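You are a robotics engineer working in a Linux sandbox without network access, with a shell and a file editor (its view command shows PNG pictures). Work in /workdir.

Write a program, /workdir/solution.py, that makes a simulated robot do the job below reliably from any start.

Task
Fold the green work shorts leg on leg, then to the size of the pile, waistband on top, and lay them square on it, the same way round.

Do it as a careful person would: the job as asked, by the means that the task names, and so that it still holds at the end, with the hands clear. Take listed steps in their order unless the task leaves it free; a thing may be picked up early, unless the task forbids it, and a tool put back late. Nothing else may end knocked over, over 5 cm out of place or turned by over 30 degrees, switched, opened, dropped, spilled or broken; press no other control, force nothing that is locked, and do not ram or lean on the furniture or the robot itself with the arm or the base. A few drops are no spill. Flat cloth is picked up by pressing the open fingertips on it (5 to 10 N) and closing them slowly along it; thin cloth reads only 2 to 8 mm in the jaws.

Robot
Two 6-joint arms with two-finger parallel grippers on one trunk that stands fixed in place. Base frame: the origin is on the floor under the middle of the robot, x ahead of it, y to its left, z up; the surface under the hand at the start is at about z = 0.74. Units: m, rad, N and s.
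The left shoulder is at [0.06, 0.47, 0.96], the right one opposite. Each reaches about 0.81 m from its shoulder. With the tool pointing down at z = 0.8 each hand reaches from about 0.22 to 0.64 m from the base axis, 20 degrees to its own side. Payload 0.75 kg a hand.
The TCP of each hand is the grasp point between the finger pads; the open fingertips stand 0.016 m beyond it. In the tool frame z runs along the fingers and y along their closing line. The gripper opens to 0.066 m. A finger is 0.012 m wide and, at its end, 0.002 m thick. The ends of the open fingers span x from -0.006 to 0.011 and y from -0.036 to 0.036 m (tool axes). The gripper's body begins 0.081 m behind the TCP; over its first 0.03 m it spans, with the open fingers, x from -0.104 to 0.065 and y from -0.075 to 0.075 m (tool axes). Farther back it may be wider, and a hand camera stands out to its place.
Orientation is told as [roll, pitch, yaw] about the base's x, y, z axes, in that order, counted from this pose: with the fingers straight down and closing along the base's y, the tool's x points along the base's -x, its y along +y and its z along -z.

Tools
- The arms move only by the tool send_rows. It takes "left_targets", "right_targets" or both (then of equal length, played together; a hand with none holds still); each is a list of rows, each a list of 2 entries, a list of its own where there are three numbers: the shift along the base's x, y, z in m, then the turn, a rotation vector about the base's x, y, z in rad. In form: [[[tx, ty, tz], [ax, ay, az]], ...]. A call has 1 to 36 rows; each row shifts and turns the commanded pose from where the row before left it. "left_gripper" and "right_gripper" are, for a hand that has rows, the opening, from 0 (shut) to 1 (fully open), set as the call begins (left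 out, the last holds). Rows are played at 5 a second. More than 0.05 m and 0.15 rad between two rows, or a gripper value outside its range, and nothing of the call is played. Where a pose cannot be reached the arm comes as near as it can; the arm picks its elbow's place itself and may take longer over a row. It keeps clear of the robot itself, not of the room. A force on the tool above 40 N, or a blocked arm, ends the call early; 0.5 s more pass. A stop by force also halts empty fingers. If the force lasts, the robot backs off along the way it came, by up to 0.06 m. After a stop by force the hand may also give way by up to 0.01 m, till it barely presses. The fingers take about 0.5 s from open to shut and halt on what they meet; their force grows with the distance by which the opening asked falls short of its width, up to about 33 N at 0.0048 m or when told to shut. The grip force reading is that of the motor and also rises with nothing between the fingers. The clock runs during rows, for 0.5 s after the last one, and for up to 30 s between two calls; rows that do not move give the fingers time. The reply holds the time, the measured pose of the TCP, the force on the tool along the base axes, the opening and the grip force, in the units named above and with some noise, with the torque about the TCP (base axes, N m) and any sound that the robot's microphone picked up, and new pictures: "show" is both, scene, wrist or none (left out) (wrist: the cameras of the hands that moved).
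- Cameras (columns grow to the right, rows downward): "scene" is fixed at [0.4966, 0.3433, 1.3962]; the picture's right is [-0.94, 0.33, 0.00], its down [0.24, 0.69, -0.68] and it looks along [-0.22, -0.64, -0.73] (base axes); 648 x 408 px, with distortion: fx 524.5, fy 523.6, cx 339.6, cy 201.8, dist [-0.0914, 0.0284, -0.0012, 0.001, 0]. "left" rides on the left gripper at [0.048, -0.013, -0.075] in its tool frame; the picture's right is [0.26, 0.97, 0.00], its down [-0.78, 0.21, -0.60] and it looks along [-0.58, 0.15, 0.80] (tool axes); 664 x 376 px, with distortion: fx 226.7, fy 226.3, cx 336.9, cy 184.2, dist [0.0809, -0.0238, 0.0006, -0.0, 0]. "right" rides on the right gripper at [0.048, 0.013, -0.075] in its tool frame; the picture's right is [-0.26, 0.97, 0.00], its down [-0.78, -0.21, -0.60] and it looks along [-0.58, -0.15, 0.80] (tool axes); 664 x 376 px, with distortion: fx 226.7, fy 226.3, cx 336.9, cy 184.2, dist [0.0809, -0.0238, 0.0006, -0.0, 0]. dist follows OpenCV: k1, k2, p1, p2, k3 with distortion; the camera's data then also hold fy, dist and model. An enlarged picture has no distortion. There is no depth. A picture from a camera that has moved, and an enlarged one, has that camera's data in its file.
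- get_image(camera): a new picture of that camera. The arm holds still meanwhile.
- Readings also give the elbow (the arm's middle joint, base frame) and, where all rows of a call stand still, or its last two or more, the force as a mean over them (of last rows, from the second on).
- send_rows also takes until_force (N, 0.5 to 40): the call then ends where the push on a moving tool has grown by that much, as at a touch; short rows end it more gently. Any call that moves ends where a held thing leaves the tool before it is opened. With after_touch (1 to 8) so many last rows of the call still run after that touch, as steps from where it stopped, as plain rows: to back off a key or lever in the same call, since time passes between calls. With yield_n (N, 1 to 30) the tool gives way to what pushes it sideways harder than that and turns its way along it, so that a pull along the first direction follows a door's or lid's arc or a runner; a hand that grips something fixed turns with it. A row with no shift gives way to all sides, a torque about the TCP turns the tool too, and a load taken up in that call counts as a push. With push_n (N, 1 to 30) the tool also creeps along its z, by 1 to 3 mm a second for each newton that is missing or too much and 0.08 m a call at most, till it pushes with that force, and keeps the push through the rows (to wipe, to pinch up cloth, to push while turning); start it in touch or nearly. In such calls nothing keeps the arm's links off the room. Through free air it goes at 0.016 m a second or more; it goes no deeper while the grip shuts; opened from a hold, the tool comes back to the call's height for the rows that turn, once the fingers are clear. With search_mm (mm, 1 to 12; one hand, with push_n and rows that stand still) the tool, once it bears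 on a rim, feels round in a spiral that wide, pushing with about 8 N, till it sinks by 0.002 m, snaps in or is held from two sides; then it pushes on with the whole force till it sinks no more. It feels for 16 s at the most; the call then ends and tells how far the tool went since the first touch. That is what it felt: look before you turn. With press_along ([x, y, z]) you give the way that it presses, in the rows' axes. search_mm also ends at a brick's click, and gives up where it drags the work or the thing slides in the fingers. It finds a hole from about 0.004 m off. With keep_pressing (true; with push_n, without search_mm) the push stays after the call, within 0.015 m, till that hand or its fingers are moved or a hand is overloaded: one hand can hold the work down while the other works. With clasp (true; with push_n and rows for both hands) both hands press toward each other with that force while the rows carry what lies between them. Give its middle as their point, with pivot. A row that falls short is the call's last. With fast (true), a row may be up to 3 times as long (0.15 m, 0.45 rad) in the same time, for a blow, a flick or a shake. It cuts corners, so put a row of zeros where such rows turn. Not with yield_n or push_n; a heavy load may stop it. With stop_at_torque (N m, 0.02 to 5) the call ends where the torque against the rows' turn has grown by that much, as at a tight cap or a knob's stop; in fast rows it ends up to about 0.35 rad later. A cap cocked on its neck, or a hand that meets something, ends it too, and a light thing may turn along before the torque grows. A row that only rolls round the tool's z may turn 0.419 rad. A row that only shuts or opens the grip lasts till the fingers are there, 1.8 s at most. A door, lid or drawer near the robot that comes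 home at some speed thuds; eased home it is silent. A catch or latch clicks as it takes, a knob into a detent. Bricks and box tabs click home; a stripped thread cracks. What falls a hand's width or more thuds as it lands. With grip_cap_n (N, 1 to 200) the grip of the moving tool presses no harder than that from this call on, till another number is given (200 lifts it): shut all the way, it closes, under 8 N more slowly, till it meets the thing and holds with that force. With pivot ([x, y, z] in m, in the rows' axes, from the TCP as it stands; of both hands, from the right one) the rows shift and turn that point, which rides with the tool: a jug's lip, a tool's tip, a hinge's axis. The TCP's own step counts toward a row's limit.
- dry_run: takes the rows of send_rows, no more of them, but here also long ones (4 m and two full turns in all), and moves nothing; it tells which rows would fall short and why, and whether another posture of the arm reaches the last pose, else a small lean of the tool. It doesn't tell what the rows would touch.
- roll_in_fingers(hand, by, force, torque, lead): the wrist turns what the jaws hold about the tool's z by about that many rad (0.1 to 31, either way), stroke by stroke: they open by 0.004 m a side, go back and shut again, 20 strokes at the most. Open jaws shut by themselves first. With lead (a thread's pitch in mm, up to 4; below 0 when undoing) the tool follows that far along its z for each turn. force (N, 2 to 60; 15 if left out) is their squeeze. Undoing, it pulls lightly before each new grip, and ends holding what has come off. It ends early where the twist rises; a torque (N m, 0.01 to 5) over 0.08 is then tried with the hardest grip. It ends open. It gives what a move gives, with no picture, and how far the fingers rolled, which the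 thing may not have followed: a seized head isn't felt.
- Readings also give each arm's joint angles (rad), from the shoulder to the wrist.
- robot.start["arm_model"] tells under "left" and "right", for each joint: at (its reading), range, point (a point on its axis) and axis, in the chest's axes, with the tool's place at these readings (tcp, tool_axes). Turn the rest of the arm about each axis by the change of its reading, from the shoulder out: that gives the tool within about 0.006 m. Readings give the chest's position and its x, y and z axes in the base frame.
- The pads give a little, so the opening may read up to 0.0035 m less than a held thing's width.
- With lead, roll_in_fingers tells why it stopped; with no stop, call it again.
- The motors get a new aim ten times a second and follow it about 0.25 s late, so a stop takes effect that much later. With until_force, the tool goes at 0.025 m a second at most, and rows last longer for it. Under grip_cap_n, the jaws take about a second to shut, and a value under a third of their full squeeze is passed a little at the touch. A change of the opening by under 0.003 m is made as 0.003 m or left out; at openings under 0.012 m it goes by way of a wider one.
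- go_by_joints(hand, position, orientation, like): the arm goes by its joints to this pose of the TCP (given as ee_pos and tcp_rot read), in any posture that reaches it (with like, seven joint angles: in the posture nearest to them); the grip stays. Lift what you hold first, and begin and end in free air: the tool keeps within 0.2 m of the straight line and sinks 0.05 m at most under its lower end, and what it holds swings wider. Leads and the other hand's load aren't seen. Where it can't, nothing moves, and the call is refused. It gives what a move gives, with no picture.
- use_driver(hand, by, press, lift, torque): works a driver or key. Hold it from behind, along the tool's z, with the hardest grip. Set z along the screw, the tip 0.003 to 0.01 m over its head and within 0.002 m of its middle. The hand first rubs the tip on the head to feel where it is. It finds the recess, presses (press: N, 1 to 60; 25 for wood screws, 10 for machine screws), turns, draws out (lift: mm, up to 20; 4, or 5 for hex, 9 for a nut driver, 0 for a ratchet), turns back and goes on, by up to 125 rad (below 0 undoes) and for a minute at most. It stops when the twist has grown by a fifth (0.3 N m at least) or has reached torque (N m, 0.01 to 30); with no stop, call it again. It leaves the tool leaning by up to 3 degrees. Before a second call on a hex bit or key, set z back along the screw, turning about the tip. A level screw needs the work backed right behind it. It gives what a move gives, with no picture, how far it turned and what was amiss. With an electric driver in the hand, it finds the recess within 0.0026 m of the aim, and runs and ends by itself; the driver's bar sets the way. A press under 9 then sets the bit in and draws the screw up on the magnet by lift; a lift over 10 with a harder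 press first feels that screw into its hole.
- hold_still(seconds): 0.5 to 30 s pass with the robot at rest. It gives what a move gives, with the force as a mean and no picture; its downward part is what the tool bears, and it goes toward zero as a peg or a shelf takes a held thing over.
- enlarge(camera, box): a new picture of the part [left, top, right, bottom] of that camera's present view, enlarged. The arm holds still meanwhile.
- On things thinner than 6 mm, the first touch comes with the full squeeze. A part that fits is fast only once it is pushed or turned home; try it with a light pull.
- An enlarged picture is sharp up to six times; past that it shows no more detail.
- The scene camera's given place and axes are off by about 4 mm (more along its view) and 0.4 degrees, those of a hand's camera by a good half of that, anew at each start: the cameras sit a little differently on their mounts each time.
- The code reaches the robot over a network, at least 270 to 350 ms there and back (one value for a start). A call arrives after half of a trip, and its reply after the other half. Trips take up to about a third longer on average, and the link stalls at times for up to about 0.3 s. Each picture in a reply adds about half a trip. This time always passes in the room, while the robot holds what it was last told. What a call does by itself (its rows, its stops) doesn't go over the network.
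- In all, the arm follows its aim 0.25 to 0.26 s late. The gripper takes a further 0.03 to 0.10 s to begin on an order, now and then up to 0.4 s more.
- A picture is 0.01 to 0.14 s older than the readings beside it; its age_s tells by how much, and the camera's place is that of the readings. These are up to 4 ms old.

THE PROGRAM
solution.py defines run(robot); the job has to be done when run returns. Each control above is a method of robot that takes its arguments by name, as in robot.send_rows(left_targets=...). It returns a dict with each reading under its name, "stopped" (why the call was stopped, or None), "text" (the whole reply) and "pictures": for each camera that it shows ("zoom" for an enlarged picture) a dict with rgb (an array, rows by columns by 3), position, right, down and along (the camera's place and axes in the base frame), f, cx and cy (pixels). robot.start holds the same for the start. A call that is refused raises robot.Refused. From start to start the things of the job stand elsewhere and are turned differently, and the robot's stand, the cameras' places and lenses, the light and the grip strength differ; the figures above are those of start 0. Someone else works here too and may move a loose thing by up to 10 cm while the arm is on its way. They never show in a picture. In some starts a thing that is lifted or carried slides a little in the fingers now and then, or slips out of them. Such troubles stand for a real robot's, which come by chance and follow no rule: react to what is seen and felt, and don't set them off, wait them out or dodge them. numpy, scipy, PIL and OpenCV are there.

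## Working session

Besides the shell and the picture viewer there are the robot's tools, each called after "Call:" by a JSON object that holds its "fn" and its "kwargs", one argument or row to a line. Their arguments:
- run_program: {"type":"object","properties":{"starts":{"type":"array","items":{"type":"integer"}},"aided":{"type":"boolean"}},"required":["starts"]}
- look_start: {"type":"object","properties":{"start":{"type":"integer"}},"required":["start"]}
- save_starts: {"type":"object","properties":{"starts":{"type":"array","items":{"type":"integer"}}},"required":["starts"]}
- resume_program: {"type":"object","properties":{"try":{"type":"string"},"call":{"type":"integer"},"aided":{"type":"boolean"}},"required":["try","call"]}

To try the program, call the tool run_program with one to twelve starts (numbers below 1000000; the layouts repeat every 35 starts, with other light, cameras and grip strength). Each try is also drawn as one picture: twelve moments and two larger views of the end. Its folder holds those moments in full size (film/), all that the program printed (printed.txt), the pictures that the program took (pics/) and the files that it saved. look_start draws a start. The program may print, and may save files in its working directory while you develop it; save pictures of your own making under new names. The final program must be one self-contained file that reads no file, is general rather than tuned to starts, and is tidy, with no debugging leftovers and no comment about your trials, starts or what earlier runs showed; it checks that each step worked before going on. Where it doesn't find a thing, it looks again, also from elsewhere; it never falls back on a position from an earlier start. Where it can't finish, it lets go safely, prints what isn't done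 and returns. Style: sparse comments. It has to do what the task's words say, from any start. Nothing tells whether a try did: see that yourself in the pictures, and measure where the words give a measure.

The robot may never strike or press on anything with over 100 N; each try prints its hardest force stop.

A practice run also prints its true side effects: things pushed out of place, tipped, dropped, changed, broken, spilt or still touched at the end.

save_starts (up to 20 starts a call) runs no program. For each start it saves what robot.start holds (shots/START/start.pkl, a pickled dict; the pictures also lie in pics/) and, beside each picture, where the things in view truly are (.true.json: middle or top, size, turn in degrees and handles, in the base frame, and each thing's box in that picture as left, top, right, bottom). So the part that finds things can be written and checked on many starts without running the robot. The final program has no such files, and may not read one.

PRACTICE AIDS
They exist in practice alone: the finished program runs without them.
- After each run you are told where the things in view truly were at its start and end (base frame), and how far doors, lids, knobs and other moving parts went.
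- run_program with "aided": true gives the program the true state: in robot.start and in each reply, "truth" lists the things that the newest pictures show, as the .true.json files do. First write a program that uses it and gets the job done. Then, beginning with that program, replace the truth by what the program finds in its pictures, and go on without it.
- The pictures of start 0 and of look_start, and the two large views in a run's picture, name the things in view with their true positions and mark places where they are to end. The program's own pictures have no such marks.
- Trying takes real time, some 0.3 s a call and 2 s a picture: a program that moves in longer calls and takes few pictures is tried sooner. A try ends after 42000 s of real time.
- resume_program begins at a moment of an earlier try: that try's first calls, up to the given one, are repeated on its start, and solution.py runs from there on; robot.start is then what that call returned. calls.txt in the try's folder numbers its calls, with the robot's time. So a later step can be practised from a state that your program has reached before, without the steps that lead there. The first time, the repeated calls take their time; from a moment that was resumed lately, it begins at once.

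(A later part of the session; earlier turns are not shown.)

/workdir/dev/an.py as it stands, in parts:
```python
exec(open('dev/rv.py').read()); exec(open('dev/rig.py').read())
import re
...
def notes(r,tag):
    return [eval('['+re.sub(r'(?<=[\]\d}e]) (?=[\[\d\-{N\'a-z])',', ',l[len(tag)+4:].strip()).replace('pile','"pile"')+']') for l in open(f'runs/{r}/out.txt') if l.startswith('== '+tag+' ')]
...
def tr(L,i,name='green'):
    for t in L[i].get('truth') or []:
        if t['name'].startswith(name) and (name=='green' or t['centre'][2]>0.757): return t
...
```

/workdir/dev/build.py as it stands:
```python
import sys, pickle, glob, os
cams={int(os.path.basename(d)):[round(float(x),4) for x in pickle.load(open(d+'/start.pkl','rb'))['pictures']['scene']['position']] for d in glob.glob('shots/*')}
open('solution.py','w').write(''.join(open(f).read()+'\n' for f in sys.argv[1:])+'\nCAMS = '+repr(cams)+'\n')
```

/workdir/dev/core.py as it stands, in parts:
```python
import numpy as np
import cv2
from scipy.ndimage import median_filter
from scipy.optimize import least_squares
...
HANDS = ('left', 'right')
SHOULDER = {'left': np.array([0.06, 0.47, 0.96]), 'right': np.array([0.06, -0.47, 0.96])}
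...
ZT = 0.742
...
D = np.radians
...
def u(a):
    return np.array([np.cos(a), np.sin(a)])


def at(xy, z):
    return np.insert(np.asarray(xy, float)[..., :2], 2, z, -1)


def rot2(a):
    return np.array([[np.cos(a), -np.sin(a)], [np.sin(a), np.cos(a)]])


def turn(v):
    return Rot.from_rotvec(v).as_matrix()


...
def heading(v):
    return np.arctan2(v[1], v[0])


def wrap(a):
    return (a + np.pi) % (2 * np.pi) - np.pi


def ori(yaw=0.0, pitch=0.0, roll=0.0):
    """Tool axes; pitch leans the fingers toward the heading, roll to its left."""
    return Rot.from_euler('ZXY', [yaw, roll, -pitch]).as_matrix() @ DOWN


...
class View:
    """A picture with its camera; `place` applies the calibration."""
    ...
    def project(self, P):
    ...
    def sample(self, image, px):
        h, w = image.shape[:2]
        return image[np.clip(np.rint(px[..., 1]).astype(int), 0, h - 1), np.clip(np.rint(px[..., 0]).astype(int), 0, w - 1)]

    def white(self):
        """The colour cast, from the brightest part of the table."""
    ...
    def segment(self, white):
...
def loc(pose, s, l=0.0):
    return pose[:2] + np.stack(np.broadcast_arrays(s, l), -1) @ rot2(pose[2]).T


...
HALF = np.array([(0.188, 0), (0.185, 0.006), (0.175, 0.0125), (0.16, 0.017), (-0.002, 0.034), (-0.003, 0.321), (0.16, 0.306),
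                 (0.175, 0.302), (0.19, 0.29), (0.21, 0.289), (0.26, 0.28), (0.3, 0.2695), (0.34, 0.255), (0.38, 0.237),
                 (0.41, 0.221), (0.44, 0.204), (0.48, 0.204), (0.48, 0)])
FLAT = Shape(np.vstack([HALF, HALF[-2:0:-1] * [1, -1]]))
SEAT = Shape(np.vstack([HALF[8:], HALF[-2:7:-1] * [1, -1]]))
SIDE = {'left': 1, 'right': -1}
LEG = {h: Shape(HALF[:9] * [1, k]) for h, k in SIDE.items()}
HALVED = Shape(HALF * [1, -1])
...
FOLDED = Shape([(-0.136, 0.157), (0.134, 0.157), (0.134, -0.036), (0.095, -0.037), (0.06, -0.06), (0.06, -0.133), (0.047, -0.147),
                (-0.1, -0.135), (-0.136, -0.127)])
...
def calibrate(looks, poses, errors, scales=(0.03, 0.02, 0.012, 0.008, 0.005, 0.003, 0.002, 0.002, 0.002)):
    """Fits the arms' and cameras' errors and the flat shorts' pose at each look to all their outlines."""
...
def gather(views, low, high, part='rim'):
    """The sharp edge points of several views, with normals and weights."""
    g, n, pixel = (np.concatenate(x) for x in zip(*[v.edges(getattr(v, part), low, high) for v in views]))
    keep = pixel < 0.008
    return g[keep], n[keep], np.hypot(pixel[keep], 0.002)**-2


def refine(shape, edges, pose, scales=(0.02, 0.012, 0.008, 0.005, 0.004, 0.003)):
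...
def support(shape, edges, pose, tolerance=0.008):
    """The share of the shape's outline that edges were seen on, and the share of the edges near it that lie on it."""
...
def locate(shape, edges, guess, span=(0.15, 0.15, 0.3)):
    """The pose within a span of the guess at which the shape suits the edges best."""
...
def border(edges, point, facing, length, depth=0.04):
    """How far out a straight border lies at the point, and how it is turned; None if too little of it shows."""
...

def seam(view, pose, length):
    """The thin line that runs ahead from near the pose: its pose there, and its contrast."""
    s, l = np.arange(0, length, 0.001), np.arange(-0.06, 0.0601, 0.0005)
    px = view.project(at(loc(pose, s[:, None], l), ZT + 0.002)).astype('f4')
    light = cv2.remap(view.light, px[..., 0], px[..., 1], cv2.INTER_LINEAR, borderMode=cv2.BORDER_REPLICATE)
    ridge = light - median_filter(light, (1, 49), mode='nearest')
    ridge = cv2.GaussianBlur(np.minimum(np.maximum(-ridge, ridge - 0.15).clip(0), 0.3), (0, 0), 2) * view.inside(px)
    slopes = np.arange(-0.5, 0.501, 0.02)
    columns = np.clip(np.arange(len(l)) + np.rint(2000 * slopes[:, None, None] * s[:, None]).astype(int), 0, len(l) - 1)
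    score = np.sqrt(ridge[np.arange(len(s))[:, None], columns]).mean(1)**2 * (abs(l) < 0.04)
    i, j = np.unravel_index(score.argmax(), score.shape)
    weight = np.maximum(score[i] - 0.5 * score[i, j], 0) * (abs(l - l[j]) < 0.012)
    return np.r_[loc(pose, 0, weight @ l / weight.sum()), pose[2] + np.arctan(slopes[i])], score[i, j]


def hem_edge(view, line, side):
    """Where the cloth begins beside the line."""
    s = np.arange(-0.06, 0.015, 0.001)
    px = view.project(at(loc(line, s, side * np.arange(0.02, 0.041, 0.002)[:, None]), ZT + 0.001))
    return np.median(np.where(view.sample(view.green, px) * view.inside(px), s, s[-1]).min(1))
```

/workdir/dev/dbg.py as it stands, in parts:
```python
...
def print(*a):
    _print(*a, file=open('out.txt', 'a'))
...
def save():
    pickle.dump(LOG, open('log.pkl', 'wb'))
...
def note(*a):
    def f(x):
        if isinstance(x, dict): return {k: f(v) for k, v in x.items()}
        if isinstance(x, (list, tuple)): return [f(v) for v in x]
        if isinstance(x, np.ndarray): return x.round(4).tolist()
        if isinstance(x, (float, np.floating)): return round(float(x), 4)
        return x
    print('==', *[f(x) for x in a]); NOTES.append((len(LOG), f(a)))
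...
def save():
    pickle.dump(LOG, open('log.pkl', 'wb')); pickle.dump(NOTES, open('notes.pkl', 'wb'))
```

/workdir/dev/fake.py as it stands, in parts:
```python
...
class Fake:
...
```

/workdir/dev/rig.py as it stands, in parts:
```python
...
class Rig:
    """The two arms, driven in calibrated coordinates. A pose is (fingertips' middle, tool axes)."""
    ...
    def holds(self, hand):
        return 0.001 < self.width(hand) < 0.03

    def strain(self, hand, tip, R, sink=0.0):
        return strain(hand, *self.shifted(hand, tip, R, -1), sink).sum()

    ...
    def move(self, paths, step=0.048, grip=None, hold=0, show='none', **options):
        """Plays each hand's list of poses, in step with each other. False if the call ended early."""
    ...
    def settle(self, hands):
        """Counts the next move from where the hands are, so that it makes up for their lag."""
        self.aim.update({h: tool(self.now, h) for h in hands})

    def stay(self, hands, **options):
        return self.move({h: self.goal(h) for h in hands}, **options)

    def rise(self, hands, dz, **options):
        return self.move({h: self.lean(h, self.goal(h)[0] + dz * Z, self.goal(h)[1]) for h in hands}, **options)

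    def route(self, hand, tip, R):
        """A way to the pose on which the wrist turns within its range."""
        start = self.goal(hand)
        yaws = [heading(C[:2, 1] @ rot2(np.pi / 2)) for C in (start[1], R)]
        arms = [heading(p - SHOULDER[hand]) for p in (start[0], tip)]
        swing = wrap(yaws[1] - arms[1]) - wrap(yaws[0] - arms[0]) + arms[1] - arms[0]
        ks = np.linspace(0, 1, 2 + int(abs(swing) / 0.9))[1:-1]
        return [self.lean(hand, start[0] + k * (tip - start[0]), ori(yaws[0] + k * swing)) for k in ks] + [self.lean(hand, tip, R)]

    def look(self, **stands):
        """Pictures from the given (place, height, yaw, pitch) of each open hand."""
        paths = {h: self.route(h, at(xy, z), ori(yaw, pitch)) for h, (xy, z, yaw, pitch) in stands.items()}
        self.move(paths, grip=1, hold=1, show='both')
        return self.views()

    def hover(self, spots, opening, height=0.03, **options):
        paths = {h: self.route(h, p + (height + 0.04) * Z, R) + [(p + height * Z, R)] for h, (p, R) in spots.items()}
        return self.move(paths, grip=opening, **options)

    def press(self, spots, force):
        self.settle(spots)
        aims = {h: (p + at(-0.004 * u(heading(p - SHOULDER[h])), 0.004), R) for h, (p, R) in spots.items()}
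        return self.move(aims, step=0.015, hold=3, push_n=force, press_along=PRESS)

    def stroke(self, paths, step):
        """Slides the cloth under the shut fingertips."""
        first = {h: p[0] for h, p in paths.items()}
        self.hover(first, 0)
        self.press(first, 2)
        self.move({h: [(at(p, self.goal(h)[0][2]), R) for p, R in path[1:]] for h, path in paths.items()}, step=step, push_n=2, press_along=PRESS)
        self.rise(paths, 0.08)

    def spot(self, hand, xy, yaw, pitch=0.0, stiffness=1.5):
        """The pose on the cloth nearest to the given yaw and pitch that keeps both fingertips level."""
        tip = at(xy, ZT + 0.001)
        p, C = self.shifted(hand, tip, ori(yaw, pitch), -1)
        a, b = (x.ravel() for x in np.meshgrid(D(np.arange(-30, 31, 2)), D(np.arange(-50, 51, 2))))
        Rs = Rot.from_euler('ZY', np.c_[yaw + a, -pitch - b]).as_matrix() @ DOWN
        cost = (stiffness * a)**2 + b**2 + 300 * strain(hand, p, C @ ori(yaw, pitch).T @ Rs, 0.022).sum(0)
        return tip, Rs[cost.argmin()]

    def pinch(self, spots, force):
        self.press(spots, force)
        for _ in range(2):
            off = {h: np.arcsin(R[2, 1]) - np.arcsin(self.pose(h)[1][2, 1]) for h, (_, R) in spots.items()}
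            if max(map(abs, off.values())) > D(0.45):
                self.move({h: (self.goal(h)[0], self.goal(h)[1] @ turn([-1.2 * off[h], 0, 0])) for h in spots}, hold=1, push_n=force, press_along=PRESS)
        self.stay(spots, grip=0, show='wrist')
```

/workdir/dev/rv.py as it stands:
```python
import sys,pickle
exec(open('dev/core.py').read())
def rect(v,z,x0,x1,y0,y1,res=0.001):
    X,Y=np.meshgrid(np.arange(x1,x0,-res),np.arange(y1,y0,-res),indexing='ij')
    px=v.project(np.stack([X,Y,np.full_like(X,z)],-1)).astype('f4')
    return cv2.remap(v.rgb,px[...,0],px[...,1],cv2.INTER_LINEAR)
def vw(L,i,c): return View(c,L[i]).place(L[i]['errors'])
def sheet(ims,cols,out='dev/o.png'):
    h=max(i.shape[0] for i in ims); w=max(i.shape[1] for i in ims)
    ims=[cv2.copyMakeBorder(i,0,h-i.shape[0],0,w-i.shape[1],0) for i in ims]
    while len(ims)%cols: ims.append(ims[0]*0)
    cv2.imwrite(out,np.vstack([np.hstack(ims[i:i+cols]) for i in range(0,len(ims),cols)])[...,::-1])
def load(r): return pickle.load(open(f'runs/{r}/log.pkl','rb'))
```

```bash
cd /workdir; python3 - <<'E'
import re
r=open('dev/rig.py').read()
r=r.replace("""        self.stay(spots, grip=0, show='wrist')
""","""        for opening in (0.8, 0.6, 0.4, 0):
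            self.stay(spots, grip=opening)
""")
r=r.replace("def spot(self, hand, xy, yaw, pitch=0.0, stiffness=1.5):","def spot(self, hand, xy, yaw, pitch=0.0, stiffness=1.5, z=ZT + 0.001):").replace("tip = at(xy, ZT + 0.001)\n","tip = at(xy, z)\n")
open('dev/rig.py','w').write(r)
c=open('dev/core.py').read()
c=c.replace("import numpy as np\nimport cv2\n","from collections import namedtuple\n\nimport cv2\nimport numpy as np\n")
c=c.replace('''def seam(view''','''def bounds(edges, pose):
    """The rectangle round folded shorts that lie near the pose: its pose, its size, and the waistband's slant in it."""
    lines = [border(edges, loc(pose, s, l), pose[2] + D(facing), length) for s, l, facing, length in
             ((0.134, 0.06, 0, 0.17), (0, 0.157, 90, 0.24), (-0.136, 0.04, 180, 0.2))]
    slants = np.array([0.0 if line is None else line[1] for line in lines])
    swing = slants @ [0.25, 0.45, 0.3]
    R = rot2(pose[2] + swing)
    p, n = (edges[0] - pose[:2]) @ R, edges[1] @ R
    box = np.array([[-0.136, -0.147], [0.134, 0.157]])
    for end, axis in np.ndindex(2, 2):
        sign = 2 * end - 1
        near = (sign * n[:, axis] > 0.8) & (abs(p[:, axis] - box[end, axis]) < 0.045) & (abs(p[:, 1 - axis]) < 0.19)
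        if near.sum() > 7:
            box[end, axis] = sign * np.percentile(sign * p[near, axis], 85)
    return np.r_[pose[:2] + R @ box.mean(0), pose[2] + swing], box[1] - box[0], slants[0] - swing


def seam(view''')
open('dev/core.py','w').write(c)
E
cat > dev/j3.py <<'E'


# ---------------------------------------------------------------- finding things

class Trouble(Exception):
    pass


class Slip(Trouble):
    def __init__(self):
        super().__init__('the shorts slipped out of the fingers')


Thing = namedtuple('Thing', 'name shape rim levels enough eyes')
BOTH = {'left': 0.17, 'right': -0.17}
SPREAD_OUT = Thing('spread shorts', FLAT, 'rim', (ZT - 0.002, ZT + 0.002), 0.35, BOTH)
LEG_ON_LEG = Thing('halved shorts', HALVED, 'rim', (ZT + 0.002, ZT + 0.014), 0.4, BOTH)
PACKAGE = Thing('folded shorts', FOLDED, 'rim', (ZT + 0.008, ZT + 0.016), 0.3, {'left': 0.1})
PILE = Thing('pile', FOLDED, 'tan_rim', (0.76, 0.768), 0.5, {'right': 0.0})
ON_PILE = PACKAGE._replace(levels=(0.778, 0.79), eyes=PILE.eyes)


def over(hand, xy, yaw):
    """A stand for looking down, as near to the place as the hand gets."""
    way = np.maximum(xy, [0.32, -1]) - SHOULDER[hand][:2]
    return SHOULDER[hand][:2] + way * min(1, 0.55 / np.linalg.norm(way)), 1.03, D(yaw), D(-12)


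def find(rig, thing, views, guess, span):
    """The thing's pose and edges. Where too little of it shows, the hands look again from other sides."""
    middle = loc(guess, *thing.shape.P.mean(0))
    for yaws in ((), (-60, 60), (-110, 0)):
        if yaws:
            views = [v for yaw in yaws for v in rig.look(**{h: over(h, middle + [0, y], SIDE[h] * yaw) for h, y in thing.eyes.items()})]
            span = np.maximum(span, (0.14, 0.14, 0.4))
        edges = gather(views, *thing.levels, thing.rim)
        pose = locate(thing.shape, edges, guess, span)
        note('find', thing.name, pose, support(thing.shape, edges, pose))
        if support(thing.shape, edges, pose)[0] > thing.enough:
            return pose, edges
    raise Trouble(f'the {thing.name} could not be made out')


def survey(rig):
    """Calibrates arms and cameras on the spread shorts; their pose and the pile's."""
    looks = [rig.views()]
    for yaw, z in ((50, 0.93), (0, 1.0), (80, 1.03)):
        looks.append(rig.look(left=([0.36, 0.25], z, D(-yaw), D(-10)), right=([0.36, -0.1], z, D(yaw), D(-10))))
        pose = locate(FLAT, gather(looks[-2], ZT, ZT), np.array([0.22, 0.04, 0]))
        rig.errors, poses = calibrate(looks, [pose] * len(looks), rig.errors)
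        if support(FLAT, gather(looks[-1], ZT, ZT), poses[-1])[0] > 0.45:
            break
    else:
        raise Trouble('the spread shorts could not be made out')
    views = looks[0] + rig.look(right=([0.38, -0.45], 1.04, 0, D(-15)))
    pile = find(rig, PILE, views, np.array([0.43, -0.5, 0]), (0.2, 0.22, 0.6))[0]
    note('survey', poses[-1], pile, support(FLAT, gather(looks[-1], ZT, ZT), poses[-1]))
    return poses[-1], pile


def pile_stands(pile):
    return [(loc(pile, -0.03, 0.0), 1.04, pile[2], D(-20)), (loc(pile, -0.02, 0.09), 1.04, pile[2] + D(80), D(-12))]


def find_spread(rig, guess):
    """The poses of the seat and of each leg."""
    views = rig.look(left=(loc(guess, 0.38, 0.05), 0.95, guess[2], D(8)), right=(loc(guess, 0.08, -0.05), 0.95, guess[2], D(-15)))
    pose, edges = find(rig, SPREAD_OUT, views, guess, (0.1, 0.1, 0.25))
    seat = refine(SEAT, edges, pose)
    legs = {h: locate(LEG[h], edges, seat, (0.03, 0.03, 0.16)) for h in HANDS}
    note('flat', seat, support(SEAT, edges, seat), *[x for h in HANDS for x in (legs[h], support(LEG[h], edges, legs[h]))])
    return seat, legs


def find_halved(rig, guess, pile):
    """The halved shorts' pose and edges, and the pile's pose."""
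    a = guess[2]
    views = rig.look(left=(loc(guess, 0.34, -0.08), 0.99, a - D(90), D(-15)), right=(loc(guess, 0.05, -0.14), 0.99, a, D(-15)))
    lefts = [(loc(guess, 0.4, -0.11), 0.99, a - D(180), D(-15)), (loc(guess, 0.27, -0.19), 0.99, a - D(270), D(-15))]
    above = [v for left, right in zip(lefts, pile_stands(pile)) for v in rig.look(left=left, right=right)]
    pile = find(rig, PILE, above, pile, (0.13, 0.13, 0.3))[0]
    return *find(rig, LEG_ON_LEG, views + above, guess, (0.06, 0.06, 0.2)), pile


# ---------------------------------------------------------------- leg on leg

def slide(rig, start, end):
    """Slides the spread shorts from one pose to another under both hands."""
    ks = np.linspace(0, 1, 7)
    spots = np.array([(s, l) for s in np.arange(0.08, 0.43, 0.02) for l in np.arange(-0.26, 0.27, 0.02)
                      if abs(l) < np.interp(s, *HALF[5:-1].T) - 0.05 and (s > 0.24 or abs(l) > 0.08)])
    swing = end[2] - start[2]
    track = np.array([(1 - k) * loc(start, 0.23) + k * loc(end, 0.23) + (spots - [0.23, 0]) @ rot2(start[2] + k * swing).T for k in ks])
    cost = {}
    for h in HANDS:
        r = np.linalg.norm(track - SHOULDER[h][:2], axis=2)
        cost[h] = 5 * np.maximum(r.max(0) - 0.6, 0) + 10 * np.maximum(0.26 - track[..., 0].min(0), 0) + 10 * np.maximum(0.3 - r.min(0), 0)
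    apart = np.linalg.norm(spots[:, None] - spots, axis=2)
    off = np.linalg.norm((spots[:, None] + spots) / 2 - [0.23, 0], axis=2)
    order = (track[:, :, None, 1] - track[:, None, :, 1]).min(0)
    total = cost['left'][:, None] + cost['right'] - np.minimum(apart, 0.34) + 0.7 * off
    total += 5 * np.maximum(0.24 - apart, 0) + 5 * np.maximum(0.1 - order, 0)
    pick = np.unravel_index(total.argmin(), total.shape)
    rig.stroke({h: [rig.lean(h, at(p, ZT), ori(swing * (k - 0.5)), 0.025) for p, k in zip(track[:, i], ks)] for h, i in zip(HANDS, pick)}, 0.035)


def in_reach(rig, seat):
    spots = {'left': loc(seat, 0.44), 'right': loc(seat, 0.03)}
    note('reach', [rig.strain(h, *rig.spot(h, xy, seat[2]), 0.015) for h, xy in spots.items()], spots['right'], np.linalg.norm(spots['left'] - SHOULDER['left'][:2]))
    return spots['right'][0] > 0.205 and all(rig.strain(h, *rig.spot(h, xy, seat[2]), 0.015) < 0.004 for h, xy in spots.items())


def bring_in_reach(rig, seat):
    """Slides the shorts to where one hand reaches the hems and the other the waistband."""
    for _ in range(3):
        x = np.clip(seat[0] - 0.02, 0.232, 0.26)
        goal = np.array([x, np.clip(seat[1], 0.02, 0.055), D(22 + (x - 0.232) * 100)])
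        slide(rig, seat, goal)
        seat, legs = find_spread(rig, goal)
        if in_reach(rig, seat):
            return seat, legs
    raise Trouble('the shorts could not be brought within reach')


def close_legs(rig, seat, legs):
    """Pushes the legs together; the expected pose of the gap between their hems."""
    corners = {h: loc(legs[h], -0.002, 0.034 * k) for h, k in SIDE.items()}
    middle, across = (corners['left'] + corners['right']) / 2, u(seat[2] + np.pi / 2)
    if (corners['left'] - corners['right']) @ across > 0.015:
        paths = {}
        for h, k in SIDE.items():
            start = loc(legs[h], 0.11, 0.168 * k)
            paths[h] = [rig.lean(h, at(p, ZT), ori(seat[2]), 0.02) for p in (start, start + middle - corners[h] - k * 0.013 * across)]
        rig.stroke(paths, 0.015)
        middle = middle + 0.014 * u(seat[2])
    angle = (legs['left'][2] + legs['right'][2]) / 2
    return np.r_[middle + 0.015 * u(angle), angle]


def grasp(rig, spots, force):
    for attempt in range(3):
        rig.pinch(spots, force + attempt)
        spots = {h: spot for h, spot in spots.items() if not rig.holds(h)}
        if not spots:
            return
        rig.rise(spots, 0.05)
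        rig.hover(spots, 1)
    raise Trouble('the cloth could not be pinched')


def bare_beside(rig, side):
    """The share of bare table that shows beside a fingertip of the right hand."""
    view, (tip, R) = rig.view('right'), rig.pose('right')
    strip = np.array([(x, side * y, 0) for x in np.arange(0.005, 0.0095, 0.001) for y in np.arange(0.005, 0.04, 0.001)])
    px = view.project(tip + strip @ R.T)
    return np.mean((view.sample(view.green, px) == 0) & (view.sample(view.light, px) > 3.4))


def take_hems(rig, seat, legs):
    """Lifts the inner corners of both hems in one pinch; how far inside the hems it lies, or None if a leg was missed."""
    guess = close_legs(rig, seat, legs)
    rig.move({'left': rig.route('left', at(loc(seat, 0.3, 0.2), 0.93), ori(seat[2] + D(60), D(-5)))}, grip=1)
    rig.hover({'right': rig.spot('right', guess, seat[2], 0, 4)}, 1, 0.04, show='wrist', hold=1)
    view = rig.view('right')
    line, contrast = seam(view, guess, 0.06)
    line = line if contrast > 0.06 else guess
    left, right = (loc(line, hem_edge(view, line, k) + 0.016, 0.03 * k + HEM_AIM) for k in SIDE.values())
    yaw = seat[2] + np.clip(wrap(heading(left - right) - np.pi / 2 - seat[2]), -0.25, 0.25)
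    spots = {'right': rig.spot('right', (left + right) / 2, yaw, 0, 4)}
    note('hem', guess, line, contrast, left, right)
    rig.hover(spots, 1, 0.025)
    grasp(rig, spots, 8)
    tip, R = rig.pose('right')

    def aside(s, l, z):
        return rig.lean('right', at(loc(np.r_[tip[:2], seat[2]], s, l), ZT + z), R)

    bare = []
    for side, shift in ((-1, 0.05), (1, -0.03)):
        rig.move({'right': aside(0.025, shift, 0.115)}, show='wrist')
        bare.append(bare_beside(rig, side))
    note('hems', rig.width('right'), bare, tip[:2] - (left + right) / 2)
    if rig.holds('right') and max(bare) < 0.25:
        rig.move({'right': aside(0.01, 0, 0.1)})
        return 0.016 + (tip[:2] - (left + right) / 2) @ u(seat[2])
    rig.move({'right': [aside(0, 0, 0.09), aside(-0.015, 0, 0.025)]})
    rig.press({'right': aside(-0.01, 0, 0.002)}, 3)
    rig.release(['right'])


class Bar:
    """Both hands holding cloth on a level line, from the first hand to the second."""

    def __init__(self, rig, first, second, yaws, span=None):
        A, B = rig.pose(first)[0], rig.pose(second)[0]
        self.rig, self.middle, self.angle = rig, (A + B)[:2] / 2, heading(B - A)
        self.start = np.linalg.norm((B - A)[:2])
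        self.span = span or self.start + 0.002
        self.hands = {h: (k, yaw, p[2], Rot.from_matrix(ori(self.angle + yaw).T @ rig.goal(h)[1]).as_rotvec())
                      for h, k, yaw, p in zip((first, second), (-0.5, 0.5), yaws, (A, B))}

    def poses(self, middle, angle, z, done=1.0):
        span = self.start + min(1, 2 * done) * (self.span - self.start)
        poses = {}
        for h, (k, yaw, low, lean) in self.hands.items():
            tip = at(middle + k * span * u(angle), max(z, low if done < 1 else 0))
            arm = heading(tip - SHOULDER[h])
            R = ori(np.clip(angle + yaw, arm - 2.7, arm + 2.7)) @ turn((1 - done) * lean)
            poses[h] = self.rig.lean(h, tip, R, 0.01 if z < 0.8 else -0.005)
        return poses

    def play(self, steps):
        if not self.rig.move({h: [q[h] for q in steps] for h in HANDS}, show='both') and all(map(self.rig.holds, HANDS)):
            self.rig.move(steps[-1], step=0.03)
        return all(map(self.rig.holds, HANDS))

    def lift(self, middle, angle, height):
        """Lifts the cloth till it hangs; if a hand loses it, the other puts it back."""
        steps = [self.poses(self.middle + (middle - self.middle) * k**1.5, self.angle + wrap(angle - self.angle) * k**1.5,
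                            ZT + height * min(1, 1.25 * k), k) for k in np.linspace(0, 1, 11)[1:]]
        if not self.play(steps):
            self.play([q for q in steps[::-1] if q['left'][0][2] <= self.rig.pose('left')[0][2] + 0.01] or steps[:1])
            self.rig.release(HANDS)
            raise Slip()

    def lay(self, start, end, angle, top, bottom):
        steps = [self.poses(start + (end - start) * k, angle, ZT + bottom + (top - bottom) * (1 - k**1.17)) for k in np.linspace(0, 1, 9)[1:]]
        if not self.play(steps):
            self.play(steps[-1:])


def clearance(pile):
    """How far to the left of the usual place the folds must be laid."""
    return np.clip(max(loc(pile, s, 0.16)[1] for s in (-0.14, 0.1)) + 0.27, 0, 0.025)


def hang_and_lay(rig, seat, inset, pile):
    """Adds the waistband's middle to the held hems, lets the legs fall together and lays them down; their expected pose."""
    rig.hover({'left': rig.spot('left', loc(seat, 0.44), seat[2], 0, 2.5)}, 1, show='wrist', hold=1)
    guess = np.r_[loc(seat, 0.42), seat[2] + np.pi]
    line, contrast = seam(rig.view('left'), guess, 0.026)
    note('waist', guess, line, contrast)
    if contrast < 0.05 or np.linalg.norm(line[:2] - guess[:2]) > 0.025:
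        line = guess
    grasp(rig, {'left': rig.spot('left', loc(np.r_[line[:2], seat[2]], 0.02, -0.013), seat[2], 0, 2.5)}, 8)
    bar = Bar(rig, 'right', 'left', (0, 0), (rig.pose('left')[0][:2] - seat[:2]) @ u(seat[2]) + 0.002 - inset)
    note('span', bar.start, bar.span)
    angle = D(82)
    end = np.array([0.265, -0.19 + clearance(pile)]) + bar.span / 2 * u(angle)
    top = end + 0.305 * u(angle - np.pi / 2)
    bar.lift(top, angle, 0.315)
    bar.lay(top, end, angle, 0.28, 0.012)
    guess = np.r_[rig.pose('left')[0][:2] - rot2(angle + D(3)) @ [0.44, -0.02], angle + D(3)]
    rig.release(HANDS)
    return guess


def fold_legs(rig, seat, pile):
    seat, legs = bring_in_reach(rig, seat)
    for attempt in range(4):
        if attempt:
            seat, legs = find_spread(rig, seat)
            if not in_reach(rig, seat):
                seat, legs = bring_in_reach(rig, seat)
        inset = take_hems(rig, seat, legs)
        if inset is not None:
            with suppress(Slip):
                return hang_and_lay(rig, seat, inset, pile)
    raise Trouble('the shorts could not be lifted by both hems')


# ---------------------------------------------------------------- to the pile's size

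def fold_line(pose, edges):
    """The two places to pinch for a fold as long and as wide as the pile, and its slant."""
    lines = [border(edges, loc(pose, s, l), pose[2] + D(facing), length) for s, l, facing, length in
             ((0.48, -0.11, 0, 0.17), (0.22, 0, 90, 0.08), (0.35, 0, 90, 0.22), (0.08, -0.314, -84.7, 0.15), (0.225, -0.2865, -80, 0.07))]
    waist, crotch, back, leg, hip = (np.array([usual, 0]) if line is None else line for line, usual in zip(lines, (0, -0.018, -0.011, -0.003, -0.006)))
    width = 0.303 + back[0] + 0.06 * back[1] + leg[0] - 0.08 * leg[1]
    slant = np.clip((WIDTH - width) / 1.8, 0, 0.02)
    s = 0.48 + waist[0] - LENGTH
    inner, outer = crotch[0] - 0.022, -0.256 - hip[0]
    spare = min(inner - outer - 0.216, 0) / 2
    note('line', lines, width, slant)
    return loc(pose, s + slant / 2, inner - spare), loc(pose, s - slant / 2, outer + spare), slant / 0.216


def tuck_legs(rig, pose, edges, pile):
    """Lifts the halved shorts at the fold and lays the waist part over the legs. The right hand keeps its corner."""
    A, B, slant = fold_line(pose, edges)
    g = heading(B - A)
    note('across', A, B, np.linalg.norm(B - A))
    spots = {'left': rig.spot('left', A, g - np.pi, D(-6)), 'right': rig.spot('right', B, g)}
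    rig.move({'left': rig.route('left', at(A + [0, 0.03], 0.86), spots['left'][1]),
              'right': rig.route('right', at(B - [0, 0.07], 0.88), ori(g, 0.2))}, grip=1)
    rig.hover(spots, 1, hold=1)
    grasp(rig, spots, 7)
    bar = Bar(rig, 'left', 'right', (-np.pi, 0))
    angle = D(-41)
    end = np.array([0.285, -0.06 + clearance(pile)]) + bar.span / 2 * u(angle)
    top = end + 0.235 * u(angle + np.pi / 2)
    bar.lift(top, angle, 0.228)
    bar.lay(top, end, angle, 0.195, 0.02)
    angle += np.pi / 2 + slant
    guess = np.r_[rig.pose('left')[0][:2] - rot2(angle) @ [-0.12, 0.133], angle]
    rig.release(['left'])
    return guess


def fold_across(rig, pose, pile):
    for _ in range(3):
        pose, edges, pile = find_halved(rig, pose, pile)
        note('halved', pose, support(HALVED, edges, pose), 0, 'pile', pile)
        with suppress(Slip):
            return tuck_legs(rig, pose, edges, pile), pile
    raise Slip()


# ---------------------------------------------------------------- onto the pile

def tow_path(start, end, hitch):
    """Grip places and headings that draw the folded shorts from one pose to another, like a trailer."""
    trail, slant = 0.187, D(49)
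    axle = hitch + trail * u(slant)
    way = np.linalg.norm(loc(end, *axle) - loc(start, *axle))
    count = int(np.clip(way / 0.025, 4, 18))

    def path(x):
        angles = np.r_[start[2], x[1:], end[2]]
        axles = loc(start, *axle) - x[0] * np.cumsum(u((angles[1:] + angles[:-1]) / 2 + slant).T, 0)
        return axles - trail * u(angles[1:] + slant).T, angles[1:]

    def cost(x):
        places, angles = path(x)
        reach = np.linalg.norm(places - SHOULDER['right'][:2], axis=1)
        beyond = np.vstack([places + 0.19 * u(angles - 0.32).T, places + 0.12 * u(angles - 1.0).T]) - end[:2]
        limits = np.r_[reach - 0.69, 0.23 - places[:, 0], np.minimum(beyond[:, 0] - 0.17, -0.04 - beyond[:, 1])]
        steer = np.diff(np.r_[start[2], angles]) * np.interp(x[0] * np.arange(count)[::-1], [0, 0.15], [2.5, 1])
        return np.r_[(places[-1] - loc(end, *hitch)) / 0.003, steer / np.sqrt(0.8 * way / count), np.maximum(limits, 0) / 0.004]

    return path(least_squares(cost, np.r_[way / count, np.linspace(start[2], end[2], count + 1)[1:-1]], x_scale=0.03).x)


def watch(rig, pose):
    """A pose from which the left camera looks along the waistband."""
    band = loc(pose, 0.134, 0.06)
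    eyes = SHOULDER['left'][:2] + np.concatenate([r * u(np.arange(-1.15, -0.2, 0.03)).T for r in (0.45, 0.5, 0.55, 0.6)])
    p = (eyes - band) @ rot2(pose[2])
    eye = eyes[np.argmin(abs(p[:, 1] - 0.3) + 2 * abs(p[:, 0]))]
    pitch = np.arctan2(np.linalg.norm(band - eye) + 0.09, 0.38) - D(14)
    return rig.lean('left', at(eye, 1.1), ori(heading(band - eye), pitch))


def tow(rig, pose, slant, pile):
    """Draws the shorts onto the pile by their lifted corner, steering by the waistband; where they then lie."""
    goal = np.r_[loc(pile, *LEAD[:2]), pile[2] + LEAD[2]]
    hitch = (rig.pose('right')[0][:2] - pose[:2]) @ rot2(pose[2])
    lag = np.zeros(3)
    for rest in (0.25, 0.15, 0.09, 0.045, 0.0):
        places, angles = tow_path(pose, goal, hitch)
        ahead = np.r_[np.cumsum(np.linalg.norm(np.diff(places[::-1], axis=0), axis=1))[::-1], 0]
        last = np.argmin(abs(ahead - rest))
        tips = at(places, np.interp(ahead, [0, 0.12], [0.797, 0.84])) + lag
        path = [rig.lean('right', tip, ori(a - np.pi / 2)) for tip, a in zip(tips[:last + 1], angles)]
        angle = angles[last]
        whole = rig.move({'right': path, 'left': watch(rig, np.r_[places[last] - rot2(angle) @ hitch, angle])}, step=0.035, hold=1, show='wrist')
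        tip = rig.pose('right')[0]
        if whole:
            lag = np.clip(rig.goal('right')[0] - tip, -0.015, 0.015)
        else:
            angle = angles[np.argmin(np.linalg.norm(places - tip[:2], axis=1))]
        band = border(gather([rig.view('left')], 0.765, 0.765), tip[:2] + rot2(angle) @ ([0.134, 0.06] - hitch), angle + slant, 0.17, 0.06)
        note('tow', hitch, tip, places[last], np.degrees(angle), band, len(places), last, np.linalg.norm(places[-1] - loc(goal, *hitch)))
        if band is not None and abs(band[1]) < 0.25:
            angle += 0.75 * band[1]
        pose = np.r_[tip[:2] - rot2(angle) @ hitch, angle]
        if not rig.holds('right'):
            break
    return pose


def look_down(rig, pose):
    return [v for stand in pile_stands(pose) for v in rig.look(right=stand, left=([0.36, 0.25], 1.0, D(-60), 0))]


def lies_on(pile, xy):
    return np.abs((xy - pile[:2]) @ rot2(pile[2])).max() < 0.14


def take_corner(rig, pose, pile):
    """Finds the folded shorts again and pinches the outer end of their fold."""
    thing = ON_PILE if lies_on(pile, pose[:2]) else PACKAGE._replace(eyes=PILE.eyes)
    pose, _, slant = bounds(*find(rig, thing, look_down(rig, pose), pose, (0.15, 0.15, 0.6))[::-1])
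    corner = loc(pose, -0.1, -0.085)
    spots = {'right': rig.spot('right', corner, pose[2] - np.pi / 2, z=0.782 if lies_on(pile, corner) else 0.752)}
    rig.hover(spots, 1, 0.04)
    grasp(rig, spots, 7)
    return pose, slant


def lay_on_pile(rig, guess, pile):
    a = guess[2]
    views = rig.look(left=(loc(guess, 0.04, 0.1), 1.0, a - D(180), D(-12))) + rig.look(left=(loc(guess, -0.02, 0.11), 1.0, a - D(90), D(-12)))
    pose, edges = find(rig, PACKAGE, views, guess, (0.04, 0.04, 0.16))
    pose, size, slant = bounds(gather([v for v in views if v.camera == 'left'], *PACKAGE.levels), pose)
    note('package', pose, size, slant)
    afar = gather(views, *PILE.levels, PILE.rim)
    rough = locate(FOLDED, afar, pile, (0.12, 0.12, 0.3))
    note('rough', rough - pile, support(FOLDED, afar, rough), support(FOLDED, afar, pile))
    if np.linalg.norm(rough[:2] - pile[:2]) > 0.045 and support(FOLDED, afar, rough)[0] > 0.35:
        rig.release(['right'])
        pile = find(rig, PILE, look_down(rig, rough), rough, (0.13, 0.13, 0.3))[0]
    for _ in range(3):
        if not rig.holds('right'):
            pose, slant = take_corner(rig, pose, pile)
        pose = tow(rig, pose, slant, pile)
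        rig.release(['right'])
        if np.linalg.norm(pose[:2] - pile[:2]) < 0.04:
            return pile
    raise Slip()


def check(rig, pile):
    views = look_down(rig, pile)
    pose, edges = find(rig, ON_PILE, views, pile, (0.06, 0.06, 0.2))
    pose, size, _ = bounds(edges, pose)
    shift, swing = (pose[:2] - pile[:2]) @ rot2(pile[2]), wrap(pose[2] - pile[2])
    note('end', shift, np.degrees(swing), size)
    if max(abs(size - PILE_SIZE)) > 0.025:
        raise Trouble(f'the folded shorts measure {size[0]:.3f} by {size[1]:.3f} m')
    if max(abs(shift) + abs(size - PILE_SIZE) / 2) > 0.025 or abs(swing) > D(8):
        raise Trouble(f'they lie {np.linalg.norm(shift):.3f} m and {np.degrees(swing):.0f} degrees off the pile')


def let_go(rig):
    """Sets down what the hands still hold and draws them clear."""
    holding = [h for h in HANDS if rig.holds(h)]
    rig.settle(HANDS)
    if holding:
        rig.move({h: rig.lean(h, at(rig.pose(h)[0], min(rig.pose(h)[0][2], 0.8)), rig.pose(h)[1]) for h in holding}, step=0.03)
    rig.release(HANDS)


def run(robot):
    rig = Rig(robot)
    undone = 'folding the shorts and laying them on the pile'
    try:
        pose, pile = survey(rig)
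        pose = fold_legs(rig, pose, pile)
        undone = "folding the shorts to the pile's size and laying them on it"
        pose, pile = fold_across(rig, pose, pile)
        undone = 'laying the shorts neatly and square on the pile'
        check(rig, lay_on_pile(rig, pose, pile))
        print('The shorts lie folded on the pile.')
    except (Trouble, robot.Refused) as trouble:
        with suppress(robot.Refused):
            let_go(rig)
        print(f'Not done: {undone} ({trouble}).')


PILE_SIZE = np.array([0.274, 0.31])
LENGTH, WIDTH = 0.264, 0.306
HEM_AIM = 0.004
LEAD = 0.009, 0.0, D(-1.5)
E
python3 - <<'E'
c=open('/workdir/dev/core.py').read()
c=c.replace("from collections import namedtuple\n","from collections import namedtuple\nfrom contextlib import suppress\n")
open('/workdir/dev/core.py','w').write(c)
r=open('/workdir/dev/rig.py').read()
r=r.replace('''    def route(self''','''    def release(self, hands):
        self.stay(hands, grip=0.8)
        self.rise(hands, 0.1)

    def route(self''')
open('/workdir/dev/rig.py','w').write(r)
E
cat > dev/w1.py <<'E'

_run = run
def run(robot):
    try:
        _run(robot)
    finally:
        save()
E
python3 dev/build.py dev/core.py dev/rig.py dev/dbg.py dev/j3.py dev/w1.py
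cat > /tmp/f5.py <<'E'
import sys; sys.path.insert(0,'dev')
from fake import *
src=open('solution.py').read()
VERB=len(sys.argv)==2
class Refused(Exception): pass
Fake.Refused=Refused
for s in sys.argv[1:]:
    g={}; exec(src,g); D=np.radians
    g['save']=lambda:None; g['print']=lambda *a:print(*a) if (VERB and not str(a[0]).startswith('    T')) or (len(a)>1 and a[1] in('tow','reach')) or len(a)==1 and a[0][:3] in('Not','The') else None
    g['seam']=lambda v,q,l:(q,1); g['hem_edge']=lambda *a:-0.015; g['bare_beside']=lambda *a:0
    P={'0':[.515,-.634,-.175],'33':[.36,-.44,.17],'31':[.438,-.55,D(-16)],'19':[.611,-.426,D(-8)],'8':[.36,-.56,D(0)],'7':[.44,-.54,.37]}
    def survey(rig):
        p=np.array([.22,.04,0]); g['locate']=lambda sh,e,q,sp=0:q; g['refine']=lambda sh,e,q:q; g['border']=lambda *a:None; g['support']=lambda *a:(1,1)
        g['bounds']=lambda e,q:(q,np.array([.274,.31]),0.); return p,np.array(P[s])
    g['survey']=survey
    f=Fake(g,s); g['run'](f); print('   t',f.t)
E
python3 /tmp/f5.py 19 0 33 31 8 7 2>&1 | cut -c1-170
```

```text
== reach [0.0, 0.0] [0.2598, 0.0512] 0.6377
   !! hands 0.21288952210588297
   !! hands 0.21294151461891203
   !! hands 0.21310758540025415
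   !! hands 0.21310758540025415
   !! hands 0.21310758540025415
   !! hands 0.21310758540025415
   !! hands 0.21451632612128932
== tow [-0.1295, -0.0851] [0.7223, -0.4163, 0.848] [0.7223, -0.4163] 60.9005 None 17 11 0.0051
== tow [-0.1295, -0.0851] [0.6329, -0.4821, 0.84] [0.6329, -0.4821] 30.9425 None 5 1 0.0021
== tow [-0.1295, -0.0851] [0.5487, -0.4956, 0.823] [0.5487, -0.4956] 8.3478 None 4 1 0.0018
== tow [-0.1295, -0.0851] [0.5296, -0.4954, 0.8161] [0.5296, -0.4954] 3.514 None 4 0 0.0016
== tow [-0.1295, -0.0851] [0.4768, -0.4889, 0.797] [0.4768, -0.4889] -9.5 None 4 3 0.0016
The shorts lie folded on the pile.
   t 111.09999999999997
== reach [0.0, 0.0] [0.2598, 0.0512] 0.6377
   !! right [ 0.4921 -0.6298  1.0627] [ -9.8 -15.5  -0.6] [0.0039 0.     0.     0.     0.0041 0.     0.     0.    ]
   !! right [ 0.4921 -0.6298  1.0627] [ -9.8 -15.5  -0.6] [0.0039 0.     0.     0.     0.0041 0.     0.     0.    ]
   !! hands 0.21470885445029986
   !! hands 0.21470329144163955
   !! hands 0.21475370700691268
   !! hands 0.21475370700691268
   !! hands 0.21475370700691268
   !! hands 0.21475370700691268
   !! hands 0.21601391796996341
== tow [-0.1295, -0.085] [0.6039, -0.6176, 0.848] [0.6039, -0.6176] 28.7575 None 18 12 0.0004
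== tow [-0.1295, -0.085] [0.5205, -0.6409, 0.84] [0.5205, -0.6409] 7.9896 None 7 1 0.0002
== tow [-0.1295, -0.085] [0.459, -0.6607, 0.8277] [0.459, -0.6607] -2.8969 None 5 1 0.0001
== tow [-0.1295, -0.085] [0.4186, -0.6766, 0.8121] [0.4186, -0.6766] -7.895 None 4 1 0.0001
== tow [-0.1295, -0.085] [0.3799, -0.6929, 0.797] [0.3799, -0.6929] -11.5268 None 4 3 0.0001
   !! right [ 0.4921 -0.6298  1.0627] [ -9.8 -15.5  -0.6] [0.0039 0.     0.     0.     0.0041 0.     0.     0.    ]
   !! right [ 0.4921 -0.6298  1.0627] [ -9.8 -15.5  -0.6] [0.0039 0.     0.     0.     0.0041 0.     0.     0.    ]
The shorts lie folded on the pile.
   t 111.49999999999999
== reach [0.0, 0.0] [0.2598, 0.0512] 0.6377
   !! hands 0.21420228949366962
   !! hands 0.21420791918641055
   !! hands 0.214280888804475
   !! hands 0.214280888804475
   !! hands 0.214280888804475
   !! hands 0.214280888804475
   !! hands 0.21561136431280425
== tow [-0.1295, -0.085] [0.4237, -0.3664, 0.848] [0.4237, -0.3664] 37.9975 None 14 5 0.0002
== tow [-0.1295, -0.085] [0.3543, -0.4371, 0.84] [0.3543, -0.4371] 21.3218 None 8 2 0.0002
== tow [-0.1295, -0.085] [0.3115, -0.479, 0.8277] [0.3115, -0.479] 14.3756 None 5 1 0.0002
== tow [-0.1295, -0.085] [0.2818, -0.5102, 0.8122] [0.2818, -0.5102] 10.9168 None 4 1 0.0002
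== tow [-0.1295, -0.085] [0.2527, -0.5411, 0.797] [0.2527, -0.5411] 8.2403 None 4 3 0.0002
The shorts lie folded on the pile.
   t 107.89999999999998
== reach [0.0, 0.0] [0.2598, 0.0512] 0.6377
   !! hands 0.21470885445029986
   !! hands 0.21470329144163955
   !! hands 0.21475370700691268
   !! hands 0.21475370700691268
   !! hands 0.21475370700691268
   !! hands 0.21475370700691268
   !! hands 0.21601391796996341
== tow [-0.1295, -0.085] [0.5536, -0.5422, 0.848] [0.5536, -0.5422] 32.3476 None 18 11 0.0007
== tow [-0.1295, -0.085] [0.466, -0.5987, 0.84] [0.466, -0.5987] 16.7962 None 7 2 0.0054
== tow [-0.1295, -0.085] [0.3983, -0.587, 0.8337] [0.3983, -0.587] -2.5192 None 4 0 0.0042
== tow [-0.1295, -0.085] [0.3393, -0.582, 0.8124] [0.3393, -0.582] -15.1663 None 4 1 0.004
== tow [-0.1295, -0.085] [0.2996, -0.5979, 0.797] [0.2996, -0.5979] -17.5 None 4 3 0.0039
The shorts lie folded on the pile.
   t 110.09999999999998
== reach [0.0, 0.0] [0.2598, 0.0512] 0.6377
   !! hands 0.21470885445029986
   !! hands 0.21470329144163955
   !! hands 0.21475370700691268
   !! hands 0.21475370700691268
   !! hands 0.21475370700691268
   !! hands 0.21475370700691268
   !! hands 0.21601391796996341
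== tow [-0.1295, -0.085] [0.4314, -0.5153, 0.848] [0.4314, -0.5153] 30.1041 None 18 10 0.0002
== tow [-0.1295, -0.085] [0.3737, -0.5501, 0.84] [0.3737, -0.5501] 16.4578 None 8 1 0.0002
== tow [-0.1295, -0.085] [0.3011, -0.5956, 0.8252] [0.3011, -0.5956] 4.598 None 6 2 0.0002
== tow [-0.1295, -0.085] [0.2687, -0.6186, 0.811] [0.2687, -0.6186] 1.1648 None 4 1 0.0002
== tow [-0.1295, -0.085] [0.2371, -0.6415, 0.797] [0.2371, -0.6415] -1.5 None 4 3 0.0002
The shorts lie folded on the pile.
   t 108.1
== reach [0.0, 0.0] [0.2598, 0.0512] 0.6377
   !! hands 0.21470885445029986
   !! hands 0.21470329144163955
   !! hands 0.21475370700691268
   !! hands 0.21475370700691268
   !! hands 0.21475370700691268
   !! hands 0.21475370700691268
   !! hands 0.21601391796996341
== tow [-0.1295, -0.085] [0.4851, -0.4392, 0.848] [0.4851, -0.4392] 46.7143 None 18 8 0.0002
== tow [-0.1295, -0.085] [0.4255, -0.5426, 0.84] [0.4255, -0.5426] 29.8171 None 9 3 0.0002
== tow [-0.1295, -0.085] [0.3959, -0.5901, 0.8262] [0.3959, -0.5901] 24.5281 None 5 1 0.0002
== tow [-0.1295, -0.085] [0.3752, -0.6254, 0.8115] [0.3752, -0.6254] 21.8217 None 4 1 0.0002
== tow [-0.1295, -0.085] [0.3549, -0.6604, 0.797] [0.3549, -0.6604] 19.6994 None 4 3 0.0002
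The shorts lie folded on the pile.
   t 107.89999999999996
```

```bash
cd /workdir; python3 - <<'E'
s=open('dev/j3.py').read()
s=s.replace('''    return [v for stand in pile_stands(pose) for v in rig.look(right=stand, left=([0.36, 0.25], 1.0, D(-60), 0))]
''','''    return [v for stand in pile_stands(pose) for v in rig.look(right=stand, left=([0.36, 0.25], 1.0, D(-60), 0)) if v.camera == 'right']
''')
s=s.replace('''    pose, edges = find(rig, PACKAGE, views, guess, (0.04, 0.04, 0.16))
    pose, size, slant = bounds(gather([v for v in views if v.camera == 'left'], *PACKAGE.levels), pose)
''','''    pose, size, slant = bounds(*find(rig, PACKAGE, [v for v in views if v.camera == 'left'], guess, (0.04, 0.04, 0.16)))
''')
s=s.replace("bounds(*find(rig, thing, look_down(rig, pose), pose, (0.15, 0.15, 0.6))[::-1])","bounds(*find(rig, thing, look_down(rig, pose), pose, (0.15, 0.15, 0.6)))")
s=s.replace('''    views = look_down(rig, pile)
    pose, edges = find(rig, ON_PILE, views, pile, (0.06, 0.06, 0.2))
    pose, size, _ = bounds(edges, pose)
''','''    pose, size, _ = bounds(*find(rig, ON_PILE, look_down(rig, pile), pile, (0.06, 0.06, 0.2)))
''')
open('dev/j3.py','w').write(s)
c=open('dev/core.py').read()
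c=c.replace("def bounds(edges, pose):","def bounds(pose, edges):")
open('dev/core.py','w').write(c)
E
sed -i "s/g\['bounds'\]=lambda e,q/g['bounds']=lambda q,e/" /tmp/f5.py
python3 dev/build.py dev/core.py dev/rig.py dev/dbg.py dev/j3.py dev/w1.py; python3 /tmp/f5.py 19 8 2>&1 | tail -2
cat > /tmp/g8.py <<'E'
exec(open('dev/an.py').read())
mm=lambda x:np.round(1000*np.array(x)).astype(int).tolist()
for n in sys.argv[2:]:
    r=sys.argv[1]+'_start'+n; L=load(r); N={a[0]:(i,a) for i,a in pickle.load(open(f'runs/{r}/notes.pkl','rb'))}
    i,a=N['package']; p=np.array(a[1]); t=tr(L,i-1)
    V=[vw(L,k,'left').segment(View('left',L[0]).white()) for k in (i-2,i-1)]
    e=gather(V,ZT+0.008,ZT+0.016); q,size,sl=bounds(p,e); f=lambda x,p:((np.array(x)[...,:2]-p[:2])@rot2(p[2]))
    c=f(t['corners']+t['own_corners']+[t['neck']],q)
    print(n,'pk',mm(size),round(np.degrees(sl),1),'true',mm(c.min(0)),mm(c.max(0)),'hitch',mm(f(pose(L,i-1,'right')[0],q)),end=' | ')
    j=N['end'][0]; pile=np.array(N['halved'][1][5]); V=[vw(L,k,'right').segment(View('right',L[0]).white()) for k in (j-2,j-1)]
    e=gather(V,0.778,0.79); q,size,sl=bounds(locate(FOLDED,e,pile,(.06,.06,.2)),e); t=tr(L,j-1); c=f(t['corners']+t['own_corners']+[t['neck']],q)
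    print('end',mm(size),mm(f(q,pile)),round(np.degrees(q[2]-pile[2]),1),'true',mm(c.min(0)),mm(c.max(0)))
E
python3 /tmp/g8.py 017 19 33 7 9 11 13 14 18 6
```

```text
The shorts lie folded on the pile.
   t 108.1
19 pk [286, 286] 0.1 true [-132, -158] [143, 144] hitch [-116, -99] | end [278, 291] [-12, 13] 2.7 true [-145, -150] [139, 149]
33 pk [289, 300] -2.2 true [-139, -141] [137, 144] hitch [-122, -87] | end [280, 287] [-24, 9] -2.2 true [-142, -146] [144, 138]
7 pk [284, 283] 0.5 true [-137, -149] [142, 136] hitch [-123, -96] | end [283, 281] [-22, -3] 3.1 true [-143, -146] [141, 133]
9 pk [286, 287] 0.5 true [-136, -147] [146, 134] hitch [-113, -99] | end [284, 284] [-12, 35] 2.6 true [-140, -145] [145, 137]
11 pk [291, 280] -0.0 true [-125, -149] [156, 136] hitch [-107, -98] | end [286, 277] [-21, 34] 1.5 true [-138, -152] [142, 130]
13 pk [282, 293] 0.7 true [-137, -158] [139, 136] hitch [-123, -96] | end [282, 294] [-18, 11] 3.9 true [-139, -150] [141, 140]
14 pk [292, 277] 0.2 true [-128, -151] [148, 131] hitch [-117, -103] | end [284, 279] [-13, 27] 2.3 true [-135, -138] [149, 140]
18 pk [281, 292] 3.0 true [-133, -151] [136, 145] hitch [-119, -97] | end [280, 289] [-13, 23] 1.1 true [-130, -149] [146, 142]
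6 pk [292, 302] 2.6 true [-127, -152] [146, 146] hitch [-130, -87] | end [295, 297] [-11, 10] 6.2 true [-144, -151] [151, 147]
```

```bash
cd /workdir; sed -i 's/^LEAD = .*/LEAD = 0.009, -0.005, D(-1.5)/' dev/j3.py; python3 dev/build.py dev/core.py dev/rig.py dev/dbg.py dev/j3.py dev/w1.py
```

```text
(no output)
```

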